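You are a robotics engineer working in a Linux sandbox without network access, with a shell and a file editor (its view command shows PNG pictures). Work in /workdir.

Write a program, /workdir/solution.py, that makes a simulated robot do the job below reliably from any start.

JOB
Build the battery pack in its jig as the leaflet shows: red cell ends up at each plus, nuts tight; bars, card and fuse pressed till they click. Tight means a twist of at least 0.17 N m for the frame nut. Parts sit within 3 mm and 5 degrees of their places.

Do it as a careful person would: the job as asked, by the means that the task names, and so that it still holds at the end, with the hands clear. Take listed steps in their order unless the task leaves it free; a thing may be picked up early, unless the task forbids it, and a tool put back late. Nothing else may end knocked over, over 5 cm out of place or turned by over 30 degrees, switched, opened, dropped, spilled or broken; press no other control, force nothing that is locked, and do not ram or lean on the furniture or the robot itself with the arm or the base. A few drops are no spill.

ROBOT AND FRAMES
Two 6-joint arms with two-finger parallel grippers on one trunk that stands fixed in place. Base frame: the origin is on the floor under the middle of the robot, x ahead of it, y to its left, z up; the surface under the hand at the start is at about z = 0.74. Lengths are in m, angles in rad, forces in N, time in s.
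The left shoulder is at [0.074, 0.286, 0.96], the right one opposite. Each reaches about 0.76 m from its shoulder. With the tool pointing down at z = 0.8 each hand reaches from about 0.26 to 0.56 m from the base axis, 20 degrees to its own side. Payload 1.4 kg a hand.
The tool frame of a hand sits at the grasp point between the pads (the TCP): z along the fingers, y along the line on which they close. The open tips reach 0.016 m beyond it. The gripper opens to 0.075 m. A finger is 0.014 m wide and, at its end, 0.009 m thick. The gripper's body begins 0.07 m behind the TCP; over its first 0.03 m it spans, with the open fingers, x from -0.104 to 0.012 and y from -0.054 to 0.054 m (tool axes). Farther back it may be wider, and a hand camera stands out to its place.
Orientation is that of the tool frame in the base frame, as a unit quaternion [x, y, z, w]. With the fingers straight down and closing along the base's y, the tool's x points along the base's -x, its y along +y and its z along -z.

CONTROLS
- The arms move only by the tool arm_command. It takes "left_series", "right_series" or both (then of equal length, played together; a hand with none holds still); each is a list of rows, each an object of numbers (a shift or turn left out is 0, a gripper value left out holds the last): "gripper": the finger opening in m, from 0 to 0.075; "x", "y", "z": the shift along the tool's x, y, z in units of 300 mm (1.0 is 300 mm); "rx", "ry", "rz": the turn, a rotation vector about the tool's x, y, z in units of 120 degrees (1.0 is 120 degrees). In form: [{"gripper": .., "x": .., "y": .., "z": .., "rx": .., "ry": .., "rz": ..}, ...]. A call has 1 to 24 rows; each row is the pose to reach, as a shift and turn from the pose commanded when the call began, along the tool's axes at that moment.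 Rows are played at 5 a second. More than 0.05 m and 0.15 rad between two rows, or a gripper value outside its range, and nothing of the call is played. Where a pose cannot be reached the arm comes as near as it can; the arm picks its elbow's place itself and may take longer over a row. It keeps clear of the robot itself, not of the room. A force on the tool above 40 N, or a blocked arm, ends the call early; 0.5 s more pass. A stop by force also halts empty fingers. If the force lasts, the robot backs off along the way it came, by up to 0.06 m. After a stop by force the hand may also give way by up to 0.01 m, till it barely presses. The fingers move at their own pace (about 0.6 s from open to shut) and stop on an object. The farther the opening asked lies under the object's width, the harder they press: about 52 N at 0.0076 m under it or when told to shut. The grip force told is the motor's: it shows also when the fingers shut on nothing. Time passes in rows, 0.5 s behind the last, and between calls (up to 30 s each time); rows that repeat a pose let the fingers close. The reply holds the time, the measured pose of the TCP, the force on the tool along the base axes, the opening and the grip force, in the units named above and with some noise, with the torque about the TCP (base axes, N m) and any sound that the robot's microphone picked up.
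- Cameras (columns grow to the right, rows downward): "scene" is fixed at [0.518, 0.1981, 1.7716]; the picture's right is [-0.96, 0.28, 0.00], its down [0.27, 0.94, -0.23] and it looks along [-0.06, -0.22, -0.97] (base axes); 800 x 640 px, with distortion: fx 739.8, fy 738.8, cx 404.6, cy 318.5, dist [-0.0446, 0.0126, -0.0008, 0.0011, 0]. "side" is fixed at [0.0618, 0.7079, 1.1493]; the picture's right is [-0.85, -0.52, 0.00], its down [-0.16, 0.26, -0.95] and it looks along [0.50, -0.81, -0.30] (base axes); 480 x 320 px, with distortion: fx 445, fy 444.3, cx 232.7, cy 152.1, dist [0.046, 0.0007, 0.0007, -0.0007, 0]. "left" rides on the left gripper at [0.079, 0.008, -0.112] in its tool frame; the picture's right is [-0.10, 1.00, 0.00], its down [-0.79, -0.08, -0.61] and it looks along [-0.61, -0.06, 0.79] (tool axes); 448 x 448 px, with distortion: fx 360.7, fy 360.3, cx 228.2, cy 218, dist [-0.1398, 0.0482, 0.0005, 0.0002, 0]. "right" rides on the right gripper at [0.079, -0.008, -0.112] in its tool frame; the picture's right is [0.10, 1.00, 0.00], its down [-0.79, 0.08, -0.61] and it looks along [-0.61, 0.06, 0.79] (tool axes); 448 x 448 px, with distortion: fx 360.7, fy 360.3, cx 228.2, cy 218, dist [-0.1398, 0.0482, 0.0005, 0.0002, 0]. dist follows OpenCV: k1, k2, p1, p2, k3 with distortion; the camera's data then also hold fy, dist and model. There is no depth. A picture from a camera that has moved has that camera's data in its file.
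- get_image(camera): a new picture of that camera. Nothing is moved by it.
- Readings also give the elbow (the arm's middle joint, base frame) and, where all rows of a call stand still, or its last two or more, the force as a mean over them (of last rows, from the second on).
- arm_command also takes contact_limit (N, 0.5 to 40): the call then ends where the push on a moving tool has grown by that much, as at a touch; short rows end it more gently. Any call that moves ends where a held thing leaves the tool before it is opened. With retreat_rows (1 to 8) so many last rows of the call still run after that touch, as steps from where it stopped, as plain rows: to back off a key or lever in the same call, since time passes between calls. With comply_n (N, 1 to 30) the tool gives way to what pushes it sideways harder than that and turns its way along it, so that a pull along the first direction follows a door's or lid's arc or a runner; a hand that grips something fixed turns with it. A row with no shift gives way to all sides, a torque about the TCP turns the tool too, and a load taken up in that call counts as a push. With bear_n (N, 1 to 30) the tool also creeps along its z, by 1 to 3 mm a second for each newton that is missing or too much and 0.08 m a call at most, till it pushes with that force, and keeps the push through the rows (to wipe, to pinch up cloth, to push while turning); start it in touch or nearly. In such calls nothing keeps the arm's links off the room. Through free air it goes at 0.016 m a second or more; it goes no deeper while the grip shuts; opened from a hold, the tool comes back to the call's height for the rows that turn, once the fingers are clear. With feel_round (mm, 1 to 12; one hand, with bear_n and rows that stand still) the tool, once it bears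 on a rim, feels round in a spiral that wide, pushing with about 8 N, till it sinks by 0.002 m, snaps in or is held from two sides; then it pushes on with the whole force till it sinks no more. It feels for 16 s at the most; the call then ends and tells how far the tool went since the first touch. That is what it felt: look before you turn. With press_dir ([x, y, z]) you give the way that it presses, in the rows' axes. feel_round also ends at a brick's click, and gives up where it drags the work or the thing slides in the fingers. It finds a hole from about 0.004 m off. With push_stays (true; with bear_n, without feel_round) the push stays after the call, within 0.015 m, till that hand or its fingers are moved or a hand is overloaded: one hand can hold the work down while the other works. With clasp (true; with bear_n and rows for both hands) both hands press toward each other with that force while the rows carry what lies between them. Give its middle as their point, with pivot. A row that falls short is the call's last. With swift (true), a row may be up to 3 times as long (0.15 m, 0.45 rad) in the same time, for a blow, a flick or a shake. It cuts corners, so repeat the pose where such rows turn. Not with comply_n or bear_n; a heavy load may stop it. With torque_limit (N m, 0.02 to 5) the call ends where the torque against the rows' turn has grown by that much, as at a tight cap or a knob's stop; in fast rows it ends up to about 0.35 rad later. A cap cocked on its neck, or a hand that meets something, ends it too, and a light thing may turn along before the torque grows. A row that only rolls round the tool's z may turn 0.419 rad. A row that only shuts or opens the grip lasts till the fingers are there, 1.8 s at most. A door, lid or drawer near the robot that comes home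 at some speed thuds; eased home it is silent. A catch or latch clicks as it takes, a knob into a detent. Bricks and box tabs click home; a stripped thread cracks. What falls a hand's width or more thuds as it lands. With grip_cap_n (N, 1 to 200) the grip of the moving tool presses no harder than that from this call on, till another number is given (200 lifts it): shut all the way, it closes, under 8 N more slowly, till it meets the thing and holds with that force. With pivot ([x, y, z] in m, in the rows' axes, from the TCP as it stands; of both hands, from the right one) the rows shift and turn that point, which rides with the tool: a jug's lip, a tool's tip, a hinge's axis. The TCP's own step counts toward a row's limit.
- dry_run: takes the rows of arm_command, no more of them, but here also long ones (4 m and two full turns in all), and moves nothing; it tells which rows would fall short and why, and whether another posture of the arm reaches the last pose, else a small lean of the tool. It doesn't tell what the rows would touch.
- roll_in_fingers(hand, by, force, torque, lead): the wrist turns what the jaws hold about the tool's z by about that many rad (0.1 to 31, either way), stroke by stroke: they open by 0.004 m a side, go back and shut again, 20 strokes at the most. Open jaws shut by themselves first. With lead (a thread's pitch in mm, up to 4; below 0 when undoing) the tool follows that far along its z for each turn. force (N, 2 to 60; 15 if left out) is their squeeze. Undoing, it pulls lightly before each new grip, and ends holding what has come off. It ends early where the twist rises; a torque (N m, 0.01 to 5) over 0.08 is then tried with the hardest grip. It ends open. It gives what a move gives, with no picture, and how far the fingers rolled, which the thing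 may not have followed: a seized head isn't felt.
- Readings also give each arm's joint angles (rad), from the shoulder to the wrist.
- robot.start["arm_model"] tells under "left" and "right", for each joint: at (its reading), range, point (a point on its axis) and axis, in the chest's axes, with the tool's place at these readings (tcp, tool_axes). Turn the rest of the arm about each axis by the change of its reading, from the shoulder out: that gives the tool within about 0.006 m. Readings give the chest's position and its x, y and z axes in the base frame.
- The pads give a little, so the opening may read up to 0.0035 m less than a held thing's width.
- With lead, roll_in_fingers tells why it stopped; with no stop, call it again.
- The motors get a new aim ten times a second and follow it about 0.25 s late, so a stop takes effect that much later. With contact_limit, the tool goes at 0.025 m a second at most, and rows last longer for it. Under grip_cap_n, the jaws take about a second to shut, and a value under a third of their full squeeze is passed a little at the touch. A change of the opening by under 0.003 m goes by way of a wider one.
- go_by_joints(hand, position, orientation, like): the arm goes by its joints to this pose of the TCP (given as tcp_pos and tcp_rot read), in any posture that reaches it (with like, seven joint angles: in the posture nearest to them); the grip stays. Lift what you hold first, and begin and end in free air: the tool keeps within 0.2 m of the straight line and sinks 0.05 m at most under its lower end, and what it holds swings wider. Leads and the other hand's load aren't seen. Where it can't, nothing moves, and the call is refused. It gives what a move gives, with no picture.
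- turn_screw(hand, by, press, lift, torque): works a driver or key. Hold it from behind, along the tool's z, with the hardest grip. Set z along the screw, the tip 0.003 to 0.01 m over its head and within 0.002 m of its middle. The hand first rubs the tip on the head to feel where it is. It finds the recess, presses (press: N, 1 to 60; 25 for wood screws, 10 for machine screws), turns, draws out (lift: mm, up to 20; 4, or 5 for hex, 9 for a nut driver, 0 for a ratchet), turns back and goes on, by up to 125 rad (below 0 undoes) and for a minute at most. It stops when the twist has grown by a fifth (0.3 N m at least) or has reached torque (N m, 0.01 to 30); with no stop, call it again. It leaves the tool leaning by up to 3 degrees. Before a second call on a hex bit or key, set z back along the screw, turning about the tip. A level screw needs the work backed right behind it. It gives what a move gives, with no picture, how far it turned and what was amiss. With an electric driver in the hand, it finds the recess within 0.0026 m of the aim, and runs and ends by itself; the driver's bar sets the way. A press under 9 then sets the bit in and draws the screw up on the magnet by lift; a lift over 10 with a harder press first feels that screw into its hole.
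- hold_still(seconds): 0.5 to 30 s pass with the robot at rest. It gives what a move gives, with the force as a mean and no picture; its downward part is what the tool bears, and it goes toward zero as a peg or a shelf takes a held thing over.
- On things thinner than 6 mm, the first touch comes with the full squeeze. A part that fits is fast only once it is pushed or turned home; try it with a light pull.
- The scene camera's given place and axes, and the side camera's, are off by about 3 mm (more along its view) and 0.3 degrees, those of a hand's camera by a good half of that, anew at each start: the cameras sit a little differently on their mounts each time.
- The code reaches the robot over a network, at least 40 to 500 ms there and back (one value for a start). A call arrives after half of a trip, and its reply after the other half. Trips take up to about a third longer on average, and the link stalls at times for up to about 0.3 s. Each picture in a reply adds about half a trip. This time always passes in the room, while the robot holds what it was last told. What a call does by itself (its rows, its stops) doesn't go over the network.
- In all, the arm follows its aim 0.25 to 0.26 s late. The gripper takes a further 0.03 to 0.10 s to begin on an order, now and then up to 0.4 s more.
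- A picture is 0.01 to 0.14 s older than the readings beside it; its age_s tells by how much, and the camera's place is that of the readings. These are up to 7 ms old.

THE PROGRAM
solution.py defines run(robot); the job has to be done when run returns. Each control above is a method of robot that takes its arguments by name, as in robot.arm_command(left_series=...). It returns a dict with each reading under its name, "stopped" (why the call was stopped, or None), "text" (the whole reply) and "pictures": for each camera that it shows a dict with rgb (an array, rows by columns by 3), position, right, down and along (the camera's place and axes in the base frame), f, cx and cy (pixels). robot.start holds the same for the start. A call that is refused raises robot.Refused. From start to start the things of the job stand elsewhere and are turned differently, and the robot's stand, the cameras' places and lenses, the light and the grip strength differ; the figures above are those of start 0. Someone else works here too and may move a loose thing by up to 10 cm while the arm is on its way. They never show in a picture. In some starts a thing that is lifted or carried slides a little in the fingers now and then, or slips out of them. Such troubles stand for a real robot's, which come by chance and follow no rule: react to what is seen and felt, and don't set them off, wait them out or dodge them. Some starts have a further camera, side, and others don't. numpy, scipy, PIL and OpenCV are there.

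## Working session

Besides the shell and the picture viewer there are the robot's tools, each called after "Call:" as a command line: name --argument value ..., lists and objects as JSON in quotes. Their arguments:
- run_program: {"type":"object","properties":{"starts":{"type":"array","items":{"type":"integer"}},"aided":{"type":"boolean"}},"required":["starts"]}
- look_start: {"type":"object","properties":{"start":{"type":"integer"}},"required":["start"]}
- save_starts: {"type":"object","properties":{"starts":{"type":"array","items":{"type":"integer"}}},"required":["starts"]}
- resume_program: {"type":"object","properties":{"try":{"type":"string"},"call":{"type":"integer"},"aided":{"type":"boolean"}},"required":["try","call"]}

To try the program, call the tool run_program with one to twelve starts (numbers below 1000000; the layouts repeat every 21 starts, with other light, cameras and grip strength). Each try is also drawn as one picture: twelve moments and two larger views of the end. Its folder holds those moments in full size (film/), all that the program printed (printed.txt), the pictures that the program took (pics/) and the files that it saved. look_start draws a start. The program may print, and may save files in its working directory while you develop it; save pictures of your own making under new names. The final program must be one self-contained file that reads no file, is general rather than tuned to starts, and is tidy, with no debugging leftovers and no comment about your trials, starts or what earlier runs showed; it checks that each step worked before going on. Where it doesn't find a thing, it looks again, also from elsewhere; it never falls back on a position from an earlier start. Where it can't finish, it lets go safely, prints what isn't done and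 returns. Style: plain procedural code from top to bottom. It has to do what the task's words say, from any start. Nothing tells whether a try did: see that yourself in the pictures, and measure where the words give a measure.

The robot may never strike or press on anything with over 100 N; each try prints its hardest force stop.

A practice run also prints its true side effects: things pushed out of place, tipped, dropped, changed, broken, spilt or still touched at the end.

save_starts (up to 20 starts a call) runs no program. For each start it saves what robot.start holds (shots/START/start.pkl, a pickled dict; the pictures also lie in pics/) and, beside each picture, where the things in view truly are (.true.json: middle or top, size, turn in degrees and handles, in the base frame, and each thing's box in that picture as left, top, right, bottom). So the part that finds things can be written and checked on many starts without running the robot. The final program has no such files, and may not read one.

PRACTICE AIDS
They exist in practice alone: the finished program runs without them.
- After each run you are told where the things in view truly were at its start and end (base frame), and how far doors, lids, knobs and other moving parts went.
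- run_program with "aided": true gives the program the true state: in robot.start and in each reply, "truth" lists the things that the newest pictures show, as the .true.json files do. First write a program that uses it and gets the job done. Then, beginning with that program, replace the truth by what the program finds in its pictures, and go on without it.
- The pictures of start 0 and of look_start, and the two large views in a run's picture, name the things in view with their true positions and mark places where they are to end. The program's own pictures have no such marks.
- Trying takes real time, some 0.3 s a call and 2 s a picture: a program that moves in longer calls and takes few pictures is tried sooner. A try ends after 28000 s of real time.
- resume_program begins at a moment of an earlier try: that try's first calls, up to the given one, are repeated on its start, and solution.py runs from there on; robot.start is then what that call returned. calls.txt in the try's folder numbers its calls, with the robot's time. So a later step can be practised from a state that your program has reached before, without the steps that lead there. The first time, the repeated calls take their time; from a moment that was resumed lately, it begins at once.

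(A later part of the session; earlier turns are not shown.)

```bash
cd /workdir; cat src/a_geom.py src/col.py src/b_parts.py src/c_filter.py
```

```text
"""Builds the battery pack in its jig, step by step as the leaflet shows.

Every part has a small edge-and-colour model. One Kalman filter holds the poses of the parts
together with the errors of the arms and cameras, and each picture updates it. A planner picks
the hand and the grasp for each part, by way of the table where one grasp will not do.
Lengths are in mm and angles in rad, unless a name says otherwise.
"""
from functools import cache
from itertools import product
from types import SimpleNamespace as Record

import cv2
import numpy as np
from scipy.spatial.transform import Rotation

cv2.setNumThreads(1)
DEG = np.pi / 180
world = Record()


class Trouble(Exception):
    """A step did not work out."""


# ---------------------------------------------------------------- poses

def pose(at=(0, 0, 0), turn=(0, 0, 0)):
    matrix = np.eye(4)
    matrix[:3, :3] = cv2.Rodrigues(np.array(turn, float))[0]
    matrix[:3, 3] = at
    return matrix


def pose_of_axes(axes, at):
    u, _, vt = np.linalg.svd(np.transpose(axes))
    matrix = pose(at)
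    matrix[:3, :3] = u @ vt
    return matrix


def moved(matrix, step):
    return matrix @ pose(step[:3], step[3:])


def offset(a, b):
    """The shift and turn that lead from pose a to pose b, in a's axes."""
    step = np.linalg.inv(a) @ b
    return np.r_[step[:3, 3], Rotation.from_matrix(step[:3, :3]).as_rotvec()]


def apply(matrix, points):
    return np.asarray(points) @ matrix[:3, :3].T + matrix[:3, 3]


def adjoint(matrix):
    """Turns a small motion given in this frame into one given in the outer frame."""
    turn = matrix[:3, :3]
    return np.block([[turn, np.cross(matrix[:3, 3], turn.T).T], [np.zeros((3, 3)), turn]])


def raised(matrix, height):
    return pose((0, 0, height)) @ matrix


def pointing_down(at, yaw=0.0, pitch=0.0):
    return pose(at, (0, 0, yaw)) @ pose(turn=(0, np.pi - pitch, 0))


def length(vectors):
    return np.linalg.norm(vectors, axis=-1)


def lattice(*axes):
    return np.stack(np.meshgrid(*axes, indexing="ij"), -1).reshape(-1, len(axes))


def evenly(low, high, step):
    count = max(1, round((high - low) / step))
    return low + (np.arange(count) + 0.5) * (high - low) / count


# For each colour: the line of tints that it takes on in shade, sheen and reflections, the
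# width of that line, and how well it fits a spot that the light has washed out.
COLOURS = {"wood": ([(0.12, 0.2), (0.4, 0.52)], 0.08, 0.3),
           "grey": ([(0, -0.03), (0, -0.15)], 0.07, 0.3),
           "green": ([(-1.05, -0.03), (-0.37, 0.07), (-0.05, 0.3)], 0.11, 0),
           "red": ([(0.37, 0.17), (1.35, 0.62)], 0.13, 0),
           "yellow": ([(0.08, 0.4), (0.35, 0.95)], 0.11, 0.5),
           "blue": ([(-0.15, -0.4), (-0.36, -1)], 0.14, 0),
           "orange": ([(0.14, 0.18), (0.75, 0.85)], 0.1, 0.6),
           "brass": ([(0.12, 0.45), (0.32, 0.68)], 0.1, 0.5),
           "silver": ([(-0.06, 0.02), (0.02, -0.1), (0.07, -0.27), (0.08, 0.08)], 0.07, 1)}
TABLE_RGB = np.float32([108, 125, 118])

# ---------------------------------------------------------------- the parts
# A part is made of boxes and upright rods; x is its depth, y its length, z = 0 its underside.
# Very thin ones are prints and hole rims.

def box(x, y, z, colour=None):
    low, high = np.array([np.sort(s) if np.ndim(s) else (-s, s) for s in (x, y, z)], float).T
    return Record(low=low, high=high, colour=colour, round=False)


def rod(x, y, radius, z, colour=None):
    solid = box((x - radius, x + radius), (y - radius, y + radius), z, colour)
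    solid.round = True
    return solid


def skin(level):
    return level - 0.1, level + 0.1


def screws(x, y, level):
    return [rod(a * x, b * y, 2.6, skin(level + 0.6)) for a in BOTH for b in BOTH]


def bar(pegs, colour):
    half = 11.2 * pegs - 2.55
    return [box(7.9, half, (5.85, 16.4), colour), box(7.9, half, (3.85, 5.85)),
            *[rod(0, y, 3.3, (0, 3.85)) for y in evenly(-11.2 * pegs, 11.2 * pegs, 22.4)]]


def cell(band, *top):
    return [rod(0, 0, 9, (0, 64.8), "green"), rod(0, 0, 9.05, band, "red"), *top]


BOTH = (-1, 1)
ROW = 13
POCKETS = [78.4 - 22.4 * i for i in range(8)]
POSTS = (108, -108)
RACK_HOLES = [(a * 27.8, y) for a in BOTH for y in (-75, -25, 25, 75)]
STRIPES = (((47, 88), "red"), (43, "yellow"), ((-88, -47), "blue"))
SOLIDS = {
    "jig": [box(44.7, 144.6, (0, 11), "wood"), *screws(39.5, 139.3, 11)]
    + [box(37.8, (b * 123.7, b * 131.5), (11, 18), "wood") for b in BOTH]
    + [box((a * 29.4, a * 37.8), (b * 85.5, b * 123.7), (11, 18), "wood") for a in BOTH for b in BOTH],
    "cell rack": [box(50, 100.1, (0, 21.7), "wood"), *screws(44, 94, 21.7)]
    + [rod(x, y, 10.3, skin(21.7)) for x, y in RACK_HOLES],
    "card rack": [box(50, 40, (0, 16.9), "wood"), *screws(44, 34, 16.9), box((-26.9, -23.1), 31.8, skin(16.9))]
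    + [box((27.5, 31.1), (b * 3.3, b * 12.8), skin(16.9)) for b in BOTH],
    "holder": [box(28.1, 122, (0, 17.7), "grey"), box((-21, -17.3), (-65.6, -4.3), skin(17.7))]
    + [box((-20.8, -17.6), (y - 4, y + 4), skin(17.7)) for y in (42.1, 58.1)]
    + [rod(ROW, y, 9.5, skin(17.7)) for y in POCKETS]
    + [rod(ROW, y, 6.45, (17.7, 61), "grey") for y in POSTS]
    + [rod(ROW, y, 2.9, (61, 88)) for y in POSTS],
    "frame": [box(15.15, 121.9, (0, 12.3), "grey")]
    + [rod(0, y, 4.8, skin(12.3)) for y in POCKETS] + [rod(0, y, 3.8, skin(12.3)) for y in POSTS]
    + [box((a * 10.85, a * 15.25), y, skin(12.3), colour) for a in BOTH for y, colour in STRIPES]
    + [box(skin(a * 15.15), y, (0, 12.3), colour) for a in BOTH for y, colour in STRIPES],
    "plus cell": cell((58.1, 63.1), rod(0, 0, 8, skin(64.8), "red"), rod(0, 0, 3.5, skin(64.9))),
    "minus cell": cell((1.7, 6.7), rod(0, 0, 7.55, skin(64.8), "silver")),
    "nut": [rod(0, 0, 11.75, (5.9, 15.7), "brass"), rod(0, 0, 6.8, (0, 5.9)), rod(0, 0, 3.8, skin(15.7))],
    "blue bar": bar(2, "blue"),
    "yellow bar": bar(4, "yellow"),
    "red bar": bar(2, "red"),
    "card": [box(0.8, 30.15, (0, 38.3), "green"), box((0.8, 3.35), 27.8, (16.5, 37.4)),
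             box(skin(-0.8), 26.4, (0, 9.1))]
    + [box((-3, -0.8), (y - 3.95, y + 3.95), (19.3, 29)) for y in (-20.2, -8.1, 8.1, 20.2)],
    "fuse": [box(3.85, 14.5, (11, 30.6), "orange")]
    + [box(0.45, (b * 4.7, b * 11.5), (0, 11), "silver") for b in BOTH],
}


def is_round(kind):
    return kind.endswith(("cell", "nut"))


def is_print(solid):
    return min(solid.high - solid.low) < 0.5


def outline_of(solid):
    """The corners of a solid's cross-section."""
    middle, half = (solid.high + solid.low)[:2] / 2, (solid.high - solid.low)[:2] / 2
    if not solid.round:
        return middle + half * np.array([(-1, -1), (1, -1), (1, 1), (-1, 1)])
    angles = np.arange(24) * np.pi / 12
    return middle + 1.005 * half * np.c_[np.cos(angles), np.sin(angles)]


def is_inside(solid, points, margin):
    away = np.abs(points - (solid.high + solid.low) / 2) / ((solid.high - solid.low) / 2 + margin)
    return (away.max(1) < 1) & ((length(away[:, :2]) < 1) | (not solid.round))


def edges_of(solid, step):
    """Rows of point, direction times length, the two face normals, and 1 if it is only a contour."""
    rows, up = [], np.array([0, 0, 1.0])
    size = solid.high - solid.low
    ring = np.c_[outline_of(solid), np.zeros(24 if solid.round else 4)]
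    sides = np.roll(ring, -1, 0) - ring
    normals = np.cross(sides, up) / length(sides)[:, None]

    def line(start, along, face, other, contour=0):
        parts = evenly(0, 1, step / length(along))
        rows.extend(np.r_[start + part * along, along / len(parts), face, other, contour] for part in parts)

    for i, (corner, side) in enumerate(zip(ring, sides)):
        if length(side) > 1 or solid.round:
            line(corner + solid.high[2] * up, side, up, normals[i])
            if size[2] > 1:
                line(corner + solid.low[2] * up, side, -up, normals[i])
        if size[2] > 1:
            line(corner + solid.low[2] * up, size[2] * up, normals[i - 1], normals[i], solid.round)
    return np.array(rows)


def faces_of(solid, step):
    """Rows of point and normal, spread over the surface."""
    rows = []
    for axis in (2,) if solid.round else (0, 1, 2):
        for sign, level in ((-1, solid.low[axis]), (1, solid.high[axis])):
            spans = [[level] if k == axis else evenly(solid.low[k], solid.high[k], step) for k in range(3)]
            rows += [np.r_[point, sign * np.eye(3)[axis]] for point in lattice(*spans)]
    if solid.round and not is_print(solid):
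        ring = outline_of(solid)[::2]
        normals = (ring - ring.mean(0)) / length(ring - ring.mean(0))[:, None]
        rows += [np.r_[point, z, normal, 0] for point, normal in zip(0.99 * ring + 0.01 * ring.mean(0), normals)
                 for z in evenly(solid.low[2], solid.high[2], step)]
    rows = np.array(rows)
    return rows[is_inside(solid, rows[:, :3], 0.01)]


@cache
def shape_of(kind):
    solids = SOLIDS[kind]
    corners = [np.array([(*xy, z) for xy in outline_of(s) for z in (s.low[2], s.high[2])]) for s in solids]
    low, high = np.vstack(corners).min(0), np.vstack(corners).max(0)
    step = 2 if length(high - low) < 100 else 3.5
    edges, probes, colours = [], [], []
    for solid in solids:
        lines, faces = edges_of(solid, step), faces_of(solid, step)
        for other in solids:
            if other is not solid:
                margin = 1.5 * (is_print(other) and not is_print(solid))
                faces = faces[~is_inside(other, faces[:, :3] + 0.05 * faces[:, 3:], margin)]
                covered = is_inside(other, lines[:, :3] + 0.3 * (lines[:, 6:9] - lines[:, 9:12]), 0) & (lines[:, 12] == 0)
                lines[covered, 6:9] = lines[covered, 9:12]
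        edges.append(lines)
        if solid.colour:
            probes.append(faces)
            colours += [list(COLOURS).index(solid.colour)] * len(faces)
    return Record(edges=np.vstack(edges), probes=np.vstack(probes), colours=np.array(colours),
                  solids=[s for s in solids if not is_print(s)],
                  corners=[c for c, s in zip(corners, solids) if not is_print(s)],
                  middle=(low + high) / 2, radius=length(high - low) / 2)


# ---------------------------------------------------------------- the arms

# A finger as it looks: cross-sections in the tool frame, with the far edge x, the thickness and z, and its outline.
FINGER = [(-4.6, 2.5, 15.3), (-17.8, 5.2, 0.7), (-29, 7.4, -12.3), (-55, 18.7, -39.5), (-94, 25, -55), (-94, 28, -63)]
FINGER_OUTLINE = np.array([(-41.1, 1.7, -25.2), (-17.8, 0.1, 0.7), (-4.6, 0.1, 15.2), (5.3, 0.2, 15.4),
                           (6.5, 2.4, 14.8), (6.1, 3.7, 9.5), (6.3, 7.4, -12.3), (6.5, 18.7, -39.5)])
# A finger as it touches things: a stack of blocks, each from which x to which, how thick, and from which z to which.
TIP = 16
FINGER_BLOCKS = [((-7, 7), 9, (5, TIP)), ((-31, 7), 9, (-11, 5)), ((-49, 12), 17.5, (-32.5, -11)),
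                 ((-78, 12), 22, (-46.5, -32.5)), ((-104, 12), 28, (-70, -46.5))]
# The hand's body, motor, boom and camera, each as eight corners.
BODY = [lattice((-102, 10), (-54, 54), (-100, -68)), lattice((-84, -10), (-33, 33), (-205, -100)),
        lattice((-10, 79), (-14, 14), (-129, -115)), apply(pose((79, 0, -112), (0, -0.66, 0)), lattice((-12, 12), (-21, 21), (-23, 0)))]


def hand_blocks(gap):
    """The pieces of a hand as it looks, each as eight corners in the tool frame."""
    blocks = []
    for side in BOTH:
        cuts = [lattice((x, 6.4), side * (gap / 2 + np.array([0, thick])), [z]) for x, thick, z in FINGER]
        blocks += [np.vstack(pair) for pair in zip(cuts, cuts[1:])]
    return blocks + [lattice((-98, 8), (-54, 54), (-100, -63))] + BODY[1:]


def link_moves(arm, joints):
    """How each link is moved from its place in the arm's model, for one or many sets of joint angles."""
    links = [np.eye(4)]
    for axis, point, angles in zip(arm.axes, arm.points, np.moveaxis(joints - arm.at, -1, 0)[..., None, None]):
        twist = np.vstack([np.c_[np.cross(np.eye(3), axis), np.cross(point, axis)], np.zeros(4)])
        links.append(links[-1] @ (np.eye(4) + np.sin(angles) * twist + (1 - np.cos(angles)) * (twist @ twist)))
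    return links


def tool_at(arm, joints):
    return link_moves(arm, joints)[-1] @ arm.tool


def motions_at(arm, joints):
    """The motion that each joint gives the tool, column by column."""
    return np.transpose([adjoint(link) @ np.r_[np.cross(point, axis), axis]
                         for link, axis, point in zip(link_moves(arm, joints), arm.axes, arm.points)])


def bends(arm, tools):
    """The angles between the links that bring the tool to each of these poses."""
    shoulder, upper, fore, neck = arm.links
    x, y, height = np.moveaxis(tools[..., :3, :3] @ arm.wrist + tools[..., :3, 3] - arm.foot, -1, 0)
    swing = np.arctan2(y, x)
    cos, sin = np.cos(swing)[..., None], np.sin(swing)[..., None]
    outward = cos * tools[..., 0, :3] + sin * tools[..., 1, :3]
    sideways = cos * tools[..., 1, :3] - sin * tools[..., 0, :3]
    lean = np.arctan2(outward[..., 2], -tools[..., 2, 2])
    hinge = np.cos(lean)[..., None] * outward + np.sin(lean)[..., None] * tools[..., 2, :3]
    out, up = np.hypot(x, y) - shoulder - neck * np.sin(lean), height + neck * np.cos(lean)
    elbow = np.arccos(np.clip((out ** 2 + up ** 2 - upper ** 2 - fore ** 2) / (2 * upper * fore), -1, 1))
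    lift = np.arctan2(out, up) - np.arctan2(fore * np.sin(elbow), upper + fore * np.cos(elbow))
    return np.stack([swing, lift, elbow, np.pi - lean - lift - elbow, np.arcsin(np.clip(sideways[..., 2], -1, 1)),
                     np.arctan2(hinge[..., 1], -hinge[..., 0])], -1)


def joints_for(arm, tools):
    return arm.at + arm.signs * (bends(arm, tools) - arm.bends)


def read_pose(reply, name):
    return pose(1000 * np.array(reply[name + "_tcp_pos"]), Rotation.from_quat(reply[name + "_tcp_rot"]).as_rotvec())


def camera_pose(picture):
    return pose_of_axes([picture["right"], picture["down"], picture["along"]], 1000 * np.array(picture["position"]))


def add_arm(name, side, start):
    model = start["arm_model"][name]
    used = [i for i, axis in enumerate(model["axis"]) if any(axis)]
    chest = pose_of_axes(start["chest axes"], 1000 * np.array(start["chest position"]))
    axes = np.array(model["axis"])[used] @ chest[:3, :3].T
    points = apply(chest, 1000 * np.array(model["point"])[used])
    tool = chest @ pose_of_axes(model["tool_axes"], 1000 * np.array(model["tcp"]))
    wrist = points[5] + axes[5] * ((points[4] - points[5]) @ axes[5])
    arm = Record(name=name, kind="arm", side=side, axes=axes / length(axes)[:, None], points=points, tool=tool,
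                 at=np.array(model["at"])[used], limits=np.array(model["range"])[used].T,
                 foot=np.r_[points[0, :2], points[1, 2]], wrist=apply(np.linalg.inv(tool), wrist),
                 links=(length((points[1] - points[0])[:2]), *length(np.diff([*points[1:4], wrist], axis=0))),
                 read=read_pose(start, name), gap=1000 * start[name + "_finger_gap"], slot=new_slot(18), held=None,
                 failures=[])
    arm.bends = bends(arm, tool)
    arm.signs = np.sign(np.diag(bends(arm, tool_at(arm, arm.at + 0.01 * np.eye(6))) - arm.bends))
    usual = pointing_down((400, side * 100, 820))
    arm.usual = joints_for(arm, usual)
    world.spread[arm.slot, arm.slot] = np.diag(np.repeat([0.045, 0.012, PLAY], 6) ** 2)
    arm.base = add_node(None, pose(arm.foot), [25] * 3 + [0.02] * 3)
    arm.mount = np.linalg.inv(arm.read) @ camera_pose(start["pictures"][name])
    arm.camera = add_node(arm, arm.mount, [2] * 3 + [0.004] * 3, balance=None)
    slope = (np.linalg.inv(adjoint(usual)) @ locate_hand(arm, usual)[1])[:3]
    correct(slope, np.zeros(3), 8.0 ** 2 * np.eye(3), 1e3 * np.eye(3))
    return arm


# ---------------------------------------------------------------- the filter
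# A node is a pose on a parent: the table, a hand or another part. An arm has an offset, a gain
# and some play at each joint, which tell where its hand truly is when it is read somewhere.

STATES = 192
PLAY = 0.003


def new_slot(size):
    world.used += size
    return slice(world.used - size, world.used)


def add_node(parent, local, doubt, kind="node", **fields):
    node = Record(slot=new_slot(6), kind=kind, **fields)
    world.nodes.append(node)
    settle(node, parent, local, doubt)
    return node


def settle(node, parent, local, doubt, about=None):
    """Puts a node on a parent anew, forgetting what was known of it."""
    node.parent, node.local = parent, local
    world.spread[node.slot] = world.spread[:, node.slot] = 0
    loosen(node, doubt, about)


def loosen(node, doubt, about=None):
    """Adds doubt along and round the parent's axes, about a point that is given in them."""
    if about is None:
        about = apply(node.local, node.shape.middle if hasattr(node, "shape") else np.zeros(3))
    root = adjoint(np.linalg.inv(node.local) @ pose(about)) * doubt
    root[5] *= not is_round(node.kind)
    world.spread[node.slot, node.slot] += root @ root.T


def locate_hand(arm, read):
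    joints = joints_for(arm, read)
    zero, gain, play = world.state[arm.slot].reshape(3, 6)
    truly = joints + zero + gain * (joints - arm.usual) + play
    base, slope = locate(arm.base)
    base, motions = base @ pose(-arm.foot), motions_at(arm, truly)
    slope[:, arm.slot] = adjoint(base) @ np.hstack([motions, motions * (joints - arm.usual), motions])
    return base @ tool_at(arm, truly), slope


def locate(node):
    """A node's pose in the base frame, and how it moves with the filter's states."""
    if node is None:
        return np.eye(4), np.zeros((6, STATES))
    if node.kind == "arm":
        return locate_hand(node, node.read)
    place, slope = locate(node.parent)
    place = place @ node.local
    slope[:, node.slot] += adjoint(place)
    return place, slope


def where(node):
    return locate(node)[0]


def joints_to_reach(arm, targets):
    """The joint angles that the arm reads when its hand is truly at each of these poses."""
    zero, gain, play = world.state[arm.slot].reshape(3, 6)
    joints = joints_for(arm, pose(arm.foot) @ np.linalg.inv(arm.base.local) @ targets)
    return (joints - zero - play + gain * arm.usual) / (1 + gain)


def reading_for(arm, target):
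    return tool_at(arm, joints_to_reach(arm, target))


def unsettle(arm, keep=0.3, size=1.7 * PLAY):
    """Forgets how the play in the joints lies, all but a share; a change of the load calls for this."""
    play = slice(arm.slot.stop - 6, arm.slot.stop)
    world.state[play] *= keep
    world.spread[play] *= keep
    world.spread[:, play] *= keep
    world.spread[play, play] += (1 - keep ** 2) * size ** 2 * np.eye(6)


def note_pose(arm, read):
    """Takes a new reading. The play in the joints is the less known the farther they have moved."""
    keep = np.exp(-np.abs(joints_for(arm, read) - joints_for(arm, arm.read)).max() / 0.25)
    unsettle(arm, keep, PLAY)
    arm.read = read


def correct(slope, found, floor, weight):
    """Takes in a best fit that was found with the prior slope . spread . slope' + floor and this information."""
    link = world.spread @ slope.T
    prior = slope @ link + floor
    world.state += link @ np.linalg.solve(prior, found)
    world.spread -= link @ np.linalg.solve(np.eye(len(found)) + weight @ prior, weight) @ link.T
    world.spread = (world.spread + world.spread.T) / 2
    for node in world.nodes:
        node.local = moved(node.local, world.state[node.slot])
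        world.state[node.slot] = 0
```

```bash
cd /workdir; cat src/d_vision.py
```

```text
# ---------------------------------------------------------------- pictures

def project(shot, points):
    """Pixels of points that are given in the camera's axes."""
    depth = np.maximum(points[..., 2], 5)
    x, y = points[..., 0] / depth, points[..., 1] / depth
    k1, k2, p1, p2, k3 = shot.dist
    r2 = np.minimum(x * x + y * y, 1.5)
    scale = 1 + r2 * (k1 + r2 * (k2 + r2 * k3))
    bent = [x * scale + 2 * p1 * x * y + p2 * (r2 + 2 * x * x), y * scale + p1 * (r2 + 2 * y * y) + 2 * p2 * x * y]
    return np.stack(bent, -1) * shot.focus + shot.centre


def pixels_of(shot, points):
    return project(shot, apply(np.linalg.inv(where(shot.camera)), points))


def sample(image, pixels, outside=0):
    """The image at a grid of pixels (rows by columns by 2)."""
    return cv2.remap(image, np.float32(pixels), None, cv2.INTER_LINEAR, borderValue=(outside,) * 4)


def blur(image, width):
    return cv2.GaussianBlur(image, (0, 0), width)


def fill(mask, pixels, value=1):
    cv2.fillConvexPoly(mask, cv2.convexHull(np.int32(np.round(np.clip(pixels, -9999, 9999)))), value)


def tint_of(rgb):
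    """Red against green, and yellow against blue, whatever the brightness."""
    red, green, blue = np.moveaxis(rgb, -1, 0)
    return np.stack([red - green, (red + green) / 2 - blue], -1) / (rgb.mean(-1, keepdims=True) + 12)


def gradients(rgb):
    smooth = blur(rgb, 0.6)
    return [cv2.Sobel(smooth, cv2.CV_32F, dx, 1 - dx, ksize=1) / 2 for dx in (1, 0)]


def edge_field(rgb):
    """Each pixel's edge as a vector at twice its angle, near 1 long where it is clear."""
    gx, gy = gradients(rgb)
    xx, yy, xy = (gx * gx).sum(2), (gy * gy).sum(2), (gx * gy).sum(2)
    faint = (0.05 * blur(rgb.mean(2), 2) + 3) ** 2
    return np.dstack([xx - yy, 2 * xy]) / (xx + yy + faint)[..., None]


def robot_mask(shot):
    """Where the robot hides the view."""
    mask = np.zeros(shot.rgb.shape[:2], np.uint8)
    for arm in world.arms:
        if shot.camera is arm.camera:
            for block in hand_blocks(arm.gap)[:-3]:
                fill(mask, project(shot, apply(np.linalg.inv(arm.camera.local), block)))
        elif shot.camera is world.scene:
            hand, joints = where(arm), bends(arm, arm.read)
            for block in hand_blocks(arm.gap):
                fill(mask, pixels_of(shot, apply(hand, block + 8 * np.sign(block - block.mean(0)))))
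            leans = np.cumsum(np.r_[0, joints[1:4]]) + (np.pi / 2, 0, 0, 0)
            links = np.c_[np.outer(np.sin(leans), (np.cos(joints[0]), np.sin(joints[0]))), np.cos(leans)]
            knots = arm.foot + np.cumsum(links * np.array(arm.links)[:, None], 0)
            for ends in zip(knots, knots[1:]):
                fill(mask, pixels_of(shot, np.vstack([end + 50 * lattice(BOTH, BOTH, BOTH) for end in ends])))
    return cv2.dilate(mask, np.ones((7, 7), np.uint8))


def white_balance(shot):
    """The gains that give the table, which is the greenest of the wide surfaces, its usual colour."""
    pixels = pixels_of(shot, lattice(np.arange(330, 630, 5), np.arange(-300, 300, 5), [table_level()]))[None]
    colours = sample(blur(shot.rgb, 1), pixels)[sample(shot.mask, pixels, 1) == 0]
    redness = tint_of(colours)[:, 0]
    gains = TABLE_RGB / np.median(colours[redness <= np.percentile(redness, 30)], 0)
    return np.float32(gains / gains.mean())


def develop(picture, camera):
    """Works out from a picture all that the fits need."""
    rgb = np.float32(picture["rgb"])
    shot = Record(camera=camera, rgb=rgb, dist=picture.get("dist", np.zeros(5)), gradients=gradients(rgb),
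                  focus=np.array([picture["f"], picture.get("fy", picture["f"])]),
                  centre=np.array([picture["cx"], picture["cy"]]), field=edge_field(rgb), likeness={})
    shot.mask = robot_mask(shot)
    if camera.balance is None:
        camera.balance = white_balance(shot)
    shot.tint = tint_of(blur(rgb, 0.7) * camera.balance)
    shot.glare = blur(np.float32(np.sort(rgb, 2)[..., 1] > 235), 0.7)
    return shot


def colour_map(shot, index):
    """From 0 to 1: how like a colour each pixel is."""
    if index not in shot.likeness:
        line, width, washed = list(COLOURS.values())[index]
        likeness = washed * shot.glare
        for start, end in np.float32([line[:-1], line[1:]]).transpose(1, 0, 2):
            share = np.clip((shot.tint - start) @ (end - start) / length(end - start) ** 2, 0, 1)[..., None]
            likeness = np.maximum(likeness, np.exp(-0.5 * (length(shot.tint - start - share * (end - start)) / width) ** 2))
        shot.likeness[index] = likeness
    return shot.likeness[index]


# ---------------------------------------------------------------- fitting parts to a picture

def is_hidden(eye, points, blockers):
    """Which points lie behind a solid of one of these (shape, pose) pairs."""
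    hidden = np.zeros(len(points), bool)
    rays = (points - eye) / length(points - eye)[:, None]
    for shape, place in blockers:
        middle = apply(place, shape.middle) - eye
        near = np.flatnonzero(middle @ middle - (rays @ middle) ** 2 < shape.radius ** 2)
        if not len(near):
            continue
        start = apply(np.linalg.inv(place), eye)
        ray = (points[near] - eye) @ place[:3, :3] + 1e-9
        for solid in shape.solids:
            a, b = (solid.low + 0.3 - start) / ray, (solid.high - 0.3 - start) / ray
            enter, leave = np.minimum(a, b).max(1), np.maximum(a, b).min(1)
            if solid.round:
                away, radius = start[:2] - (solid.low + solid.high)[:2] / 2, (solid.high - solid.low)[0] / 2 - 0.3
                square, dot = (ray[:, :2] ** 2).sum(1), ray[:, :2] @ away
                half = np.sqrt(np.maximum(dot ** 2 - square * (away @ away - radius ** 2), 0))
                enter, leave = np.maximum(enter, (-dot - half) / square), np.minimum(leave, (half - dot) / square)
            hidden[near] |= np.maximum(enter, 0) < np.minimum(leave, 1)
    return hidden


def facing_edges(shape, place, eye):
    """The edge samples of a shape that face the eye, as rows of point and direction."""
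    toward = apply(np.linalg.inv(place), eye) - shape.edges[:, :3]
    a, b = ((toward * shape.edges[:, k:k + 3]).sum(1) > 0 for k in (6, 9))
    rows = shape.edges[np.where(shape.edges[:, 12] > 0, a != b, a | b)]
    return np.c_[apply(place, rows[:, :3]), rows[:, 3:6] @ place[:3, :3].T]


def in_sight(shot, camera, subjects, blockers):
    """The edge samples and colour probes of these (shape, pose) pairs that a camera at this pose sees."""
    edges, probes, colours, eye = [], [], [], camera[:3, 3]
    for shape, place in subjects:
        edges.append(facing_edges(shape, place, eye))
        toward = apply(np.linalg.inv(place), eye) - shape.probes[:, :3]
        facing = np.flatnonzero((toward * shape.probes[:, 3:]).sum(1) > 0.4 * length(toward))
        facing = facing[np.random.default_rng(0).permutation(len(facing))[:150]]
        probes.append(apply(place, shape.probes[facing, :3]))
        colours.append(shape.colours[facing])
    edges, probes, colours = np.vstack(edges), np.vstack(probes), np.concatenate(colours)
    points = np.vstack([edges[:, :3], probes])
    local = apply(np.linalg.inv(camera), points)
    pixels = project(shot, local)
    seen = (length(local[:, :2]) < 1.1 * local[:, 2]) & (sample(shot.mask, pixels[None], 1)[0] == 0)
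    seen &= ((pixels > 4) & (pixels < np.array(shot.mask.shape[::-1]) - 5)).all(1)
    seen[seen] = ~is_hidden(eye, points[seen], blockers)
    on_edge, on_face = seen[:len(edges)], seen[len(edges):]
    return Record(edges=edges[on_edge], probes=probes[on_face], colours=colours[on_face], share=on_edge.mean())


def flow(shot, view, points):
    """The pixels of points, and how they move with a small motion of the frame they are given in."""
    pixels = project(shot, apply(view, points))
    shifts = np.stack([project(shot, apply(view, points + 0.01 * e)) - pixels for e in np.eye(3)], -1) / 0.01
    return pixels, np.concatenate([shifts, np.cross(points[:, None], shifts)], -1)


def edge_flow(shot, view, edges):
    """As flow, with each sample's normal and length in the picture."""
    pixels, slopes = flow(shot, view, edges[:, :3])
    along = np.einsum("nij,nj->ni", slopes[..., :3], edges[:, 3:])
    size = length(along) + 1e-9
    return pixels, slopes, along[:, ::-1] * (1, -1) / size[:, None], size


def rough_search(shot, view, sight, prior):
    """The motion within the prior that best lays the model over the picture's edges and colours."""
    pixels, slopes, normals, size = edge_flow(shot, view, sight.edges[::len(sight.edges) // 250 + 1])
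    doubled = np.float32(np.c_[normals[:, 0] ** 2 - normals[:, 1] ** 2, 2 * normals.prod(1)] * size[:, None] / size.sum())
    every = len(sight.probes) // 80 + 1
    spots, spot_slopes = flow(shot, view, sight.probes[::every])
    colours = sight.colours[::every]
    root = np.linalg.cholesky(prior)
    _, widths, modes = np.linalg.svd((slopes @ root).reshape(-1, 6) / np.sqrt(len(pixels)), full_matrices=False)
    modes, best, reach = root @ modes.T / widths, np.zeros(6), 3 * widths
    while reach[0] > 1.6:
        step = 1.5
        while np.prod(2 * (reach // step) + 1) > 5000:
            step *= 1.15
        tries = best + lattice(*[np.arange(-n, n + 1) * step for n in reach // step])
        motions = np.float32(tries @ modes.T)
        moved_pixels = (motions @ np.float32(slopes).reshape(-1, 6).T).reshape(len(tries), -1, 2) + np.float32(pixels)
        score = sample(blur(shot.field, 0.5 * step), moved_pixels).reshape(len(tries), -1) @ doubled.ravel()
        score *= max(1, step / 2.5)
        for colour in set(colours):
            moved_spots = spots[colours == colour] + np.einsum("nij,tj->tni", spot_slopes[colours == colour], motions)
            score += 0.5 * sample(colour_map(shot, colour), moved_spots).sum(1) / len(spots)
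        best = tries[np.argmax(score - 0.006 * ((tries / widths) ** 2).sum(1))]
        reach = np.minimum(reach, step if step > 1.5 else 0)
    return modes @ best


def nearest_edges(shot, pixels, normals, reach):
    """How far along its normal each sample finds an edge in the picture, and how clear that is (0 to 1)."""
    steps = np.arange(-reach - 0.5, reach + 0.6, 0.5)
    line = pixels[:, None] + normals[:, None] * steps[:, None]
    aside = (normals[:, ::-1] * (1, -1))[:, None]
    gx, gy = (sum(sample(image, line + k * aside) for k in (-1, 0, 1)) / 3 for image in shot.gradients)
    nx, ny = normals.T[:, :, None, None]
    across, along = length(gx * nx + gy * ny), length(gx * ny - gy * nx)
    faint = 0.02 * sample(shot.rgb, line).mean((1, 2))[:, None] + 2
    inner = across[:, 1:-1]
    peak = (inner >= across[:, :-2]) & (inner > across[:, 2:]) & (inner > faint) & (inner > 1.5 * along[:, 1:-1])
    merit = peak * np.sqrt(np.minimum(inner, 30)) * np.exp(-(steps[1:-1] / reach) ** 2)
    best = merit.argmax(1) + 1
    a, b, c = (across[np.arange(len(pixels)), best + k] for k in (-1, 0, 1))
    clarity = (merit.max(1) > 0) * np.minimum(0.4 * b / faint[:, 0], 1)
    return steps[best] + 0.25 * (a - c) / np.minimum(a - 2 * b + c, -1e-6), clarity


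def fine_search(shot, view, edges, prior, motion):
    """Draws the model's edges onto the picture's: the motion, its information and the share that fits."""
    stiffness = np.linalg.inv(prior)
    for reach in (3, 2.5, 2):
        pixels, slopes, normals, size = edge_flow(shot, moved(view, motion), edges)
        misses, found = nearest_edges(shot, pixels, normals, reach)
        rows, worth, step = np.einsum("ni,nij->nj", normals, slopes), np.minimum(size, 6) / 3, np.zeros(6)
        for _ in range(4):
            weights = worth * found / (1 + ((misses - rows @ step) * 2.5 / reach) ** 2) ** 2
            weight = rows.T @ (rows * weights[:, None])
            step = np.linalg.solve(weight + stiffness, rows.T @ (weights * misses) - stiffness @ motion)
        motion = motion + step
    return motion, weight, np.average(found * (np.abs(misses - rows @ step) < 1), weights=worth)


def colour_match(shot, view, sight):
    """From 0 to 1: how well the colours agree, away from the blurred edges. The worst colour counts most."""
    spots, outline = project(shot, apply(view, sight.probes)), project(shot, apply(view, sight.edges[:, :3]))
    clear = np.minimum(length(spots[:, None] - outline).min(1) / 2.5, 1) ** 2 + 1e-6
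    matches, weights = [0.5], [0.5]
    for colour in set(sight.colours):
        own = sight.colours == colour
        likeness = sample(colour_map(shot, colour), spots[None, own])[0]
        matches.append(np.average(np.r_[likeness, 0.5], weights=np.r_[clear[own], 0.5]))
        weights.append(min(clear[own].sum(), 12))
    return 1 / np.average(1 / (np.array(matches) + 0.2), weights=weights) - 0.2


def fit(shot, subjects, blockers, prior):
    """Fits (shape, pose) pairs to a picture as one body. The motion is given in the first one's frame."""
    into = np.linalg.inv(subjects[0][1])
    subjects, blockers = ([(shape, into @ place) for shape, place in pairs] for pairs in (subjects, blockers))
    camera = into @ where(shot.camera)
    view = np.linalg.inv(camera)
    sight = in_sight(shot, camera, subjects, subjects + blockers)
    if len(sight.edges) < 15:
        return None
    motion = rough_search(shot, view, sight, prior)
    sight = in_sight(shot, np.linalg.inv(moved(view, motion)), subjects, subjects + blockers)
    if len(sight.edges) < 15:
        return None
    motion, weight, support = fine_search(shot, view, sight.edges, prior, motion)
    colour = colour_match(shot, moved(view, motion), sight)
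    return Record(motion=motion, weight=weight, support=support, colour=colour, share=sight.share,
                  quality=support + 0.6 * colour)


def relative_slope(node, camera):
    """How a node moves against the camera, in its own axes, with the filter's states."""
    place, slope = locate(node)
    return np.linalg.inv(adjoint(place)) @ (slope - locate(camera)[1])


def known(*left_out):
    return [thing for thing in world.things if thing.found and not any(thing is other for other in left_out)]


def placed(things):
    return [(thing.shape, where(thing)) for thing in things]
```

```bash
cd /workdir; cat src/e_find.py
```

```text
# ---------------------------------------------------------------- following the parts

def verdict(result):
    """True if a fit shows its part, False if the part is clearly not there, None if it cannot tell."""
    if result is None or result.share < 0.15:
        return None
    if result.support > 0.4 and result.colour > 0.25 and result.quality > 0.8:
        return True
    return False if result.share > 0.4 and (result.quality < 0.6 or result.support < 0.35) else None


def picture_floor(shot, thing):
    """What one picture cannot tell about a part, however many edges agree: its distance most of all,
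    and its tilt where it is flat and seen face on."""
    ray = apply(np.linalg.inv(where(thing)), where(shot.camera)[:3, 3]) - thing.shape.middle
    pixel, along = length(ray) / shot.focus[0], ray / length(ray)
    root = np.zeros((6, 10))
    root[:, :6] = np.diag(pixel * np.repeat([0.2, 0.3 / thing.shape.radius], 3))
    root[:3, 6] = ray * 0.3 * pixel / thing.shape.radius
    root[3:, 7:] = (np.eye(3) - np.outer(along, along)) * 1.5 * pixel / np.ptp(np.vstack(thing.shape.corners) @ along)
    root = adjoint(pose(thing.shape.middle)) @ root
    return root @ root.T


def fit_part(shot, thing):
    slope, floor = relative_slope(thing, shot.camera), picture_floor(shot, thing)
    result = fit(shot, placed([thing]), placed(known(thing)), slope @ world.spread @ slope.T + floor)
    if result is not None:
        result.slope, result.floor = slope, floor
    return result


def track(shot, thing):
    """Fits one part and, if it is seen, takes the fit in."""
    result = thing.result = fit_part(shot, thing)
    if verdict(result):
        correct(result.slope, result.motion, result.floor, result.weight)
    return verdict(result)


def calibrate_camera(shot, arm):
    """Finds where a hand's camera sits from the outline of the fingers."""
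    edges = np.array([np.r_[start + part * (end - start), (end - start) * 1.5 / length(end - start)]
                      for side in BOTH for line in [(FINGER_OUTLINE + (0, arm.gap / 2, 0)) * (1, side, 1)]
                      for start, end in zip(line, line[1:]) for part in evenly(0, 1, 1.5 / length(end - start))])
    slope, floor = relative_slope(arm, arm.camera), np.diag([0.2, 0.2, 0.4, 0.002, 0.002, 0.002]) ** 2
    view, prior = np.linalg.inv(arm.camera.local), slope @ world.spread @ slope.T + floor
    motion = rough_search(shot, view, Record(edges=edges, probes=np.zeros((0, 3)), colours=np.zeros(0)), prior)
    motion, weight, support = fine_search(shot, view, edges, prior, motion)
    if support > 0.5:
        correct(slope, motion, floor, weight)
        shot.mask = robot_mask(shot)


def align(shot):
    """Finds roughly where the camera is, if that is in doubt, from all that stands on the table."""
    things = [thing for thing in known() if thing.parent.kind != "arm"]
    if not things:
        return
    slope, floor = relative_slope(things[0], shot.camera), np.diag(np.repeat([1.5, 0.006], 3) ** 2)
    prior = slope @ world.spread @ slope.T
    result = fit(shot, placed(things), [], prior + floor) if np.trace(prior[:3, :3]) > 4 ** 2 else None
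    if result is not None and result.support > 0.35:
        correct(slope, result.motion, floor, result.weight)


# ---------------------------------------------------------------- the table from above

CELL = 2
MAP_X, MAP_Y = np.arange(100, 950, CELL), np.arange(-650, 650, CELL)


def map_index(points):
    """The row and column of the table's maps at these points."""
    return (points[..., :2] - np.float32((MAP_X[0], MAP_Y[0]))) / CELL


def table_level():
    return world.table.local[2, 3]


def plan_view(shot, height):
    """For each cell of the maps, the pixel that shows it if it lies so high above the table."""
    points = lattice(MAP_X, MAP_Y, [table_level() + height]).reshape(len(MAP_X), len(MAP_Y), 3)
    local = apply(np.linalg.inv(where(shot.camera)), points)
    return np.where((length(local[..., :2]) < 1.1 * local[..., 2])[..., None], project(shot, local), -9)


def silhouettes(shot, things, margin):
    mask = np.zeros_like(shot.mask)
    view = np.linalg.inv(where(shot.camera))
    for shape, place in placed(things):
        for corners in shape.corners:
            local = apply(view @ place, corners)
            if (length(local[:, :2]) < 1.2 * local[:, 2]).any():
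                fill(mask, project(shot, local))
    return cv2.dilate(mask, np.ones((2 * margin + 1,) * 2, np.uint8))


def survey_table(shot):
    """Maps the table top, and the heights of what stands on it and is not a part of the job."""
    pixels = plan_view(shot, 0)
    in_view = sample(shot.mask, pixels, 1) == 0
    bare = in_view & (length(blur(sample(shot.tint, pixels), 1) - tint_of(TABLE_RGB)) < 0.075)
    square = np.ones((3, 3), np.uint8)
    bare = cv2.morphologyEx(np.uint8(bare), cv2.MORPH_OPEN, square)
    if world.top is None:
        _, labels, sizes, _ = cv2.connectedComponentsWithStats(bare)
        world.top = np.zeros_like(bare)
        for label in np.flatnonzero(sizes[1:, 4] > 0.1 * sizes[1:, 4].max()) + 1:
            world.top[labels == label] = 1
        fill(world.top, np.argwhere(world.top)[:, ::-1])
    behind = np.cumsum(cv2.erode(world.top, square, iterations=10), 0) > 0
    strange = behind & in_view & (bare == 0) & (sample(silhouettes(shot, known(), 3), pixels) == 0)
    _, labels, sizes, _ = cv2.connectedComponentsWithStats(cv2.morphologyEx(np.uint8(strange), cv2.MORPH_OPEN, square))
    large = np.uint8((labels > 0) & (sizes[labels, 4] * CELL ** 2 > 15000))
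    large = cv2.morphologyEx(large, cv2.MORPH_OPEN, square, iterations=10)
    shadow = cv2.morphologyEx(np.maximum.accumulate(large, 0), cv2.MORPH_CLOSE, np.ones((1, 31), np.uint8))
    ramp = LEAFLET_SLOPE * CELL * np.cumsum(shadow, 0)
    heights = np.maximum(ramp, np.where((labels > 0) & (shadow == 0), STRANGER_HEIGHT, 0))
    world.strangers = np.float32(np.where(in_view, heights, np.maximum(ramp, world.strangers)))
    world.leaflets = cv2.morphologyEx(large, cv2.MORPH_OPEN, square, iterations=15) | (ramp > 80)


LEAFLET_SLOPE = 1.9
STRANGER_HEIGHT = 70


def height_map(things):
    """How high these parts reach above the table, cell by cell."""
    heights = np.zeros((len(MAP_X), len(MAP_Y)), np.float32)
    blocks = [apply(place, corners) for shape, place in placed(things) for corners in shape.corners]
    for block in sorted(blocks, key=lambda corners: corners[:, 2].max()):
        fill(heights, map_index(block)[:, ::-1], float(block[:, 2].max() - table_level()))
    return heights


def map_cells(points):
    cells = np.int32(map_index(points) + 0.5)
    return np.clip(cells[..., 0], 0, len(MAP_X) - 1), np.clip(cells[..., 1], 0, len(MAP_Y) - 1)


# ---------------------------------------------------------------- finding a part anew

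ON_END, ON_BACK, ON_FACE, ON_HEAD = (0, 0, 0), (0, 90, 0), (0, -90, 0), (180, 0, 0)
FIXED = ("jig", "cell rack", "card rack")
# The ways in which each kind may lie, the usual one first.
RESTS = {kind: [ON_END] for kind in SOLIDS} | {"fuse": [ON_BACK], "card": [ON_BACK, ON_FACE]}
RESTS |= {kind: [ON_END, ON_BACK] for kind in SOLIDS if kind.endswith("cell")}
RESTS |= {kind: [ON_END, ON_BACK, ON_HEAD] for kind in SOLIDS if kind.endswith(("nut", "bar"))}
RESTS["frame"] = [ON_END, ON_BACK, ON_FACE]


def is_ground(thing):
    """Tells if other parts may have come to lie on this one."""
    return thing.kind in FIXED or thing.parent.kind == "jig"


def resting(shape, turn):
    """The pose of a part that is turned so (in degrees), with its middle over the origin and lying on z = 0."""
    place = pose(turn=np.array(turn) * DEG)
    low = min(apply(place, corners)[:, 2].min() for corners in shape.corners)
    return pose((*-apply(place, shape.middle)[:2], -low)) @ place


def stencil(shape, rest):
    """A part from straight above: its level, its edges and colours at about that level, and a ring round it."""
    eye = np.array([0.0, 0.0, 1e5])
    edges = facing_edges(shape, rest, eye)
    edges = edges[~is_hidden(eye, edges[:, :3], [(shape, rest)]) & (length(edges[:, 3:5]) > 0.1)]
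    level = np.median(edges[:, 2])
    probes = apply(rest, shape.probes[:, :3])
    upward = (shape.probes[:, 3:] @ rest[2, :3] > 0.4) & (np.abs(probes[:, 2] - level) < 9)
    upward &= ~is_hidden(eye, probes, [(shape, rest)])
    hull = cv2.convexHull(np.float32(apply(rest, np.vstack(shape.corners))[:, :2]))
    around = lattice(*[np.arange(low - 7, high + 7, 2.0) for low, high in zip(hull.min(0)[0], hull.max(0)[0])])
    ring = around[[2.5 < -cv2.pointPolygonTest(hull, tuple(point), True) < 7 for point in around]]
    return level, edges[np.abs(edges[:, 2] - level) < 4], probes[upward, :2], shape.colours[upward], ring


def stencil_score(image, points, weights):
    """The weighted sum of the image at these points round each cell."""
    cells = np.int32(np.round(points / CELL))
    half = np.abs(cells).max(0)
    kernel = np.zeros(2 * half + 1, np.float32)
    np.add.at(kernel, tuple((cells + half).T), weights)
    return cv2.filter2D(image, -1, kernel, borderType=cv2.BORDER_CONSTANT)


def likely_places(shot, thing, rest, count):
    """The poses in which a part that rests so is most like what the picture shows."""
    level, edges, probes, colours, ring = stencil(thing.shape, rest)
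    pixels = plan_view(shot, level)
    taken = silhouettes(shot, [other for other in known(thing) if not is_ground(other) or thing.kind in FIXED], 0)
    free = sample(shot.mask | taken, pixels, 1) == 0
    allowed = free & (cv2.dilate(world.top, np.ones((9, 9), np.uint8)) > 0) & (world.leaflets == 0)
    if not allowed.any():
        return []
    window = tuple(slice(max(0, k.min() - 20), k.max() + 20) for k in np.nonzero(allowed))
    pixels, free, allowed = pixels[window], free[window], allowed[window]
    field = [blur(layer * free, 0.8) for layer in cv2.split(edge_field(sample(shot.rgb, pixels)))]
    maps = {colour: sample(colour_map(shot, colour), pixels) * free for colour in set(colours)}
    main = np.bincount(colours, minlength=1).argmax()
    span = np.pi / 2 if thing.kind in FIXED else np.pi
    yaws = [0] if is_round(thing.kind) and abs(rest[2, 2]) > 0.9 else evenly(-span, span, max(6 / thing.shape.radius, 6 * DEG))
    best, best_yaw = np.full(free.shape, -1, np.float32), np.zeros(free.shape)
    for yaw in yaws:
        turn = pose(turn=(0, 0, yaw))[:2, :2].T
        size, angle = length(edges[:, 3:5]), 2 * (np.arctan2(edges[:, 4], edges[:, 3]) + yaw)
        score = sum(stencil_score(layer, edges[:, :2] @ turn, wave * size / size.sum())
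                    for layer, wave in zip(field, (np.cos(angle), -np.sin(angle))))
        for colour, image in maps.items():
            points = probes[colours == colour]
            weights = np.full(len(points), (0.25 + 0.25 * (colour == main) * len(maps)) / len(points) / len(maps))
            if colour == main:
                points, weights = np.vstack([points, ring]), np.r_[weights, np.full(len(ring), -0.3 / len(ring))]
            score += stencil_score(image, points @ turn, weights)
        best_yaw[score > best] = yaw
        best = np.maximum(best, score)
    best[~allowed] = -1
    places = []
    for _ in range(count):
        row, column = np.unravel_index(best.argmax(), best.shape)
        at = (MAP_X[window[0]][row], MAP_Y[window[1]][column], table_level())
        places.append((pose(at, (0, 0, best_yaw[row, column])) @ rest, level))
        cv2.circle(best, (int(column), int(row)), 6, -1, -1)
    return places


def homes_of(thing):
    """The places in the racks where such a part may stand."""
    if thing.kind.endswith("cell"):
        return [("cell rack", pose((x, y, 4))) for x, y in RACK_HOLES]
    return {"card": [("card rack", pose((-25, 0, 4.3), (0, 0, yaw)) @ pose(turn=(0, 0.05, 0))) for yaw in (0, np.pi)],
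            "fuse": [("card rack", pose((x, 0, 5.9))) for x in (29.3, -25)]}.get(thing.kind, [])


def first(kind):
    return next(thing for thing in world.things if thing.kind == kind)


def guesses(shot, thing, turns):
    """Where a part may be, as (parent, pose on it, doubt, head start)."""
    for kind, local in homes_of(thing):
        rack = first(kind)
        if rack.found and all(length(offset(where(rack) @ local, where(other))[:3]) > 8 for other in known(thing, rack)):
            yield rack, local, [0.8, 0.8, 0.3, 0.02, 0.03, 0.02], 0.1
    for seat in world.seats:
        if seat.part is thing:
            yield first(seat.base), raised(seat.local, 2), [1, 1, 2, 0.02, 0.02, 0.02], 0
    ground, eye = height_map([other for other in known(thing) if is_ground(other)]), where(shot.camera)[:3, 3]
    for turn in turns:
        for place, level in likely_places(shot, thing, resting(thing.shape, turn), 6):
            height = float(ground[map_cells(apply(place, thing.shape.middle))])
            ray = eye - place[:3, 3] - (0, 0, level)
            local = np.linalg.inv(where(world.table)) @ pose(ray * height / ray[2]) @ place
            remote = first("jig").found and abs(place[1, 3] - where(first("jig"))[1, 3]) > 420
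            yield world.table, local, [2, 2, 0.05, 0.001, 0.001, 0.1], -0.1 * (height > 0) - 0.15 * remote
            if shot.camera is not world.scene and thing.not_at:
                yield world.table, raised(local, 4), [4, 4, 4, 0.12, 0.12, 0.1], -0.2 - 0.15 * remote


def is_possible(shot, thing, place):
    """A part cannot reach into another one. From afar, it is not taken to be where a near look missed it."""
    points = apply(place, (thing.shape.probes[:, :3] + thing.shape.middle) / 2)
    if shot.camera is world.scene and any(length(points.mean(0) - spot) < 12 for spot in thing.not_at):
        return False
    return all(is_inside(solid, apply(np.linalg.inv(where(other)), points), 0).mean() < 0.15
               for other in known(thing, thing.parent) for solid in other.shape.solids)


def search(shot, thing, turns, least):
    """Looks for a part all over a picture, in each of these ways of resting. If in vain, it stays as it was."""
    before, spread, results = (thing.parent, thing.local), world.spread.copy(), []
    for parent, local, doubt, head_start in guesses(shot, thing, turns):
        settle(thing, parent, local, doubt)
        result = fit_part(shot, thing)
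        if verdict(result) and result.share > 0.25 and is_possible(shot, thing, moved(where(thing), result.motion)):
            results.append((result.quality + head_start, parent, local, doubt, result))
    world.last = sorted(results, key=lambda entry: -entry[0])
    quality, *best = max(results, key=lambda entry: entry[0], default=[0])
    if quality > least:
        settle(thing, *best[:3])
        thing.found = thing.seen = bool(track(shot, thing))
    else:
        (thing.parent, thing.local), world.spread = before, spread
```

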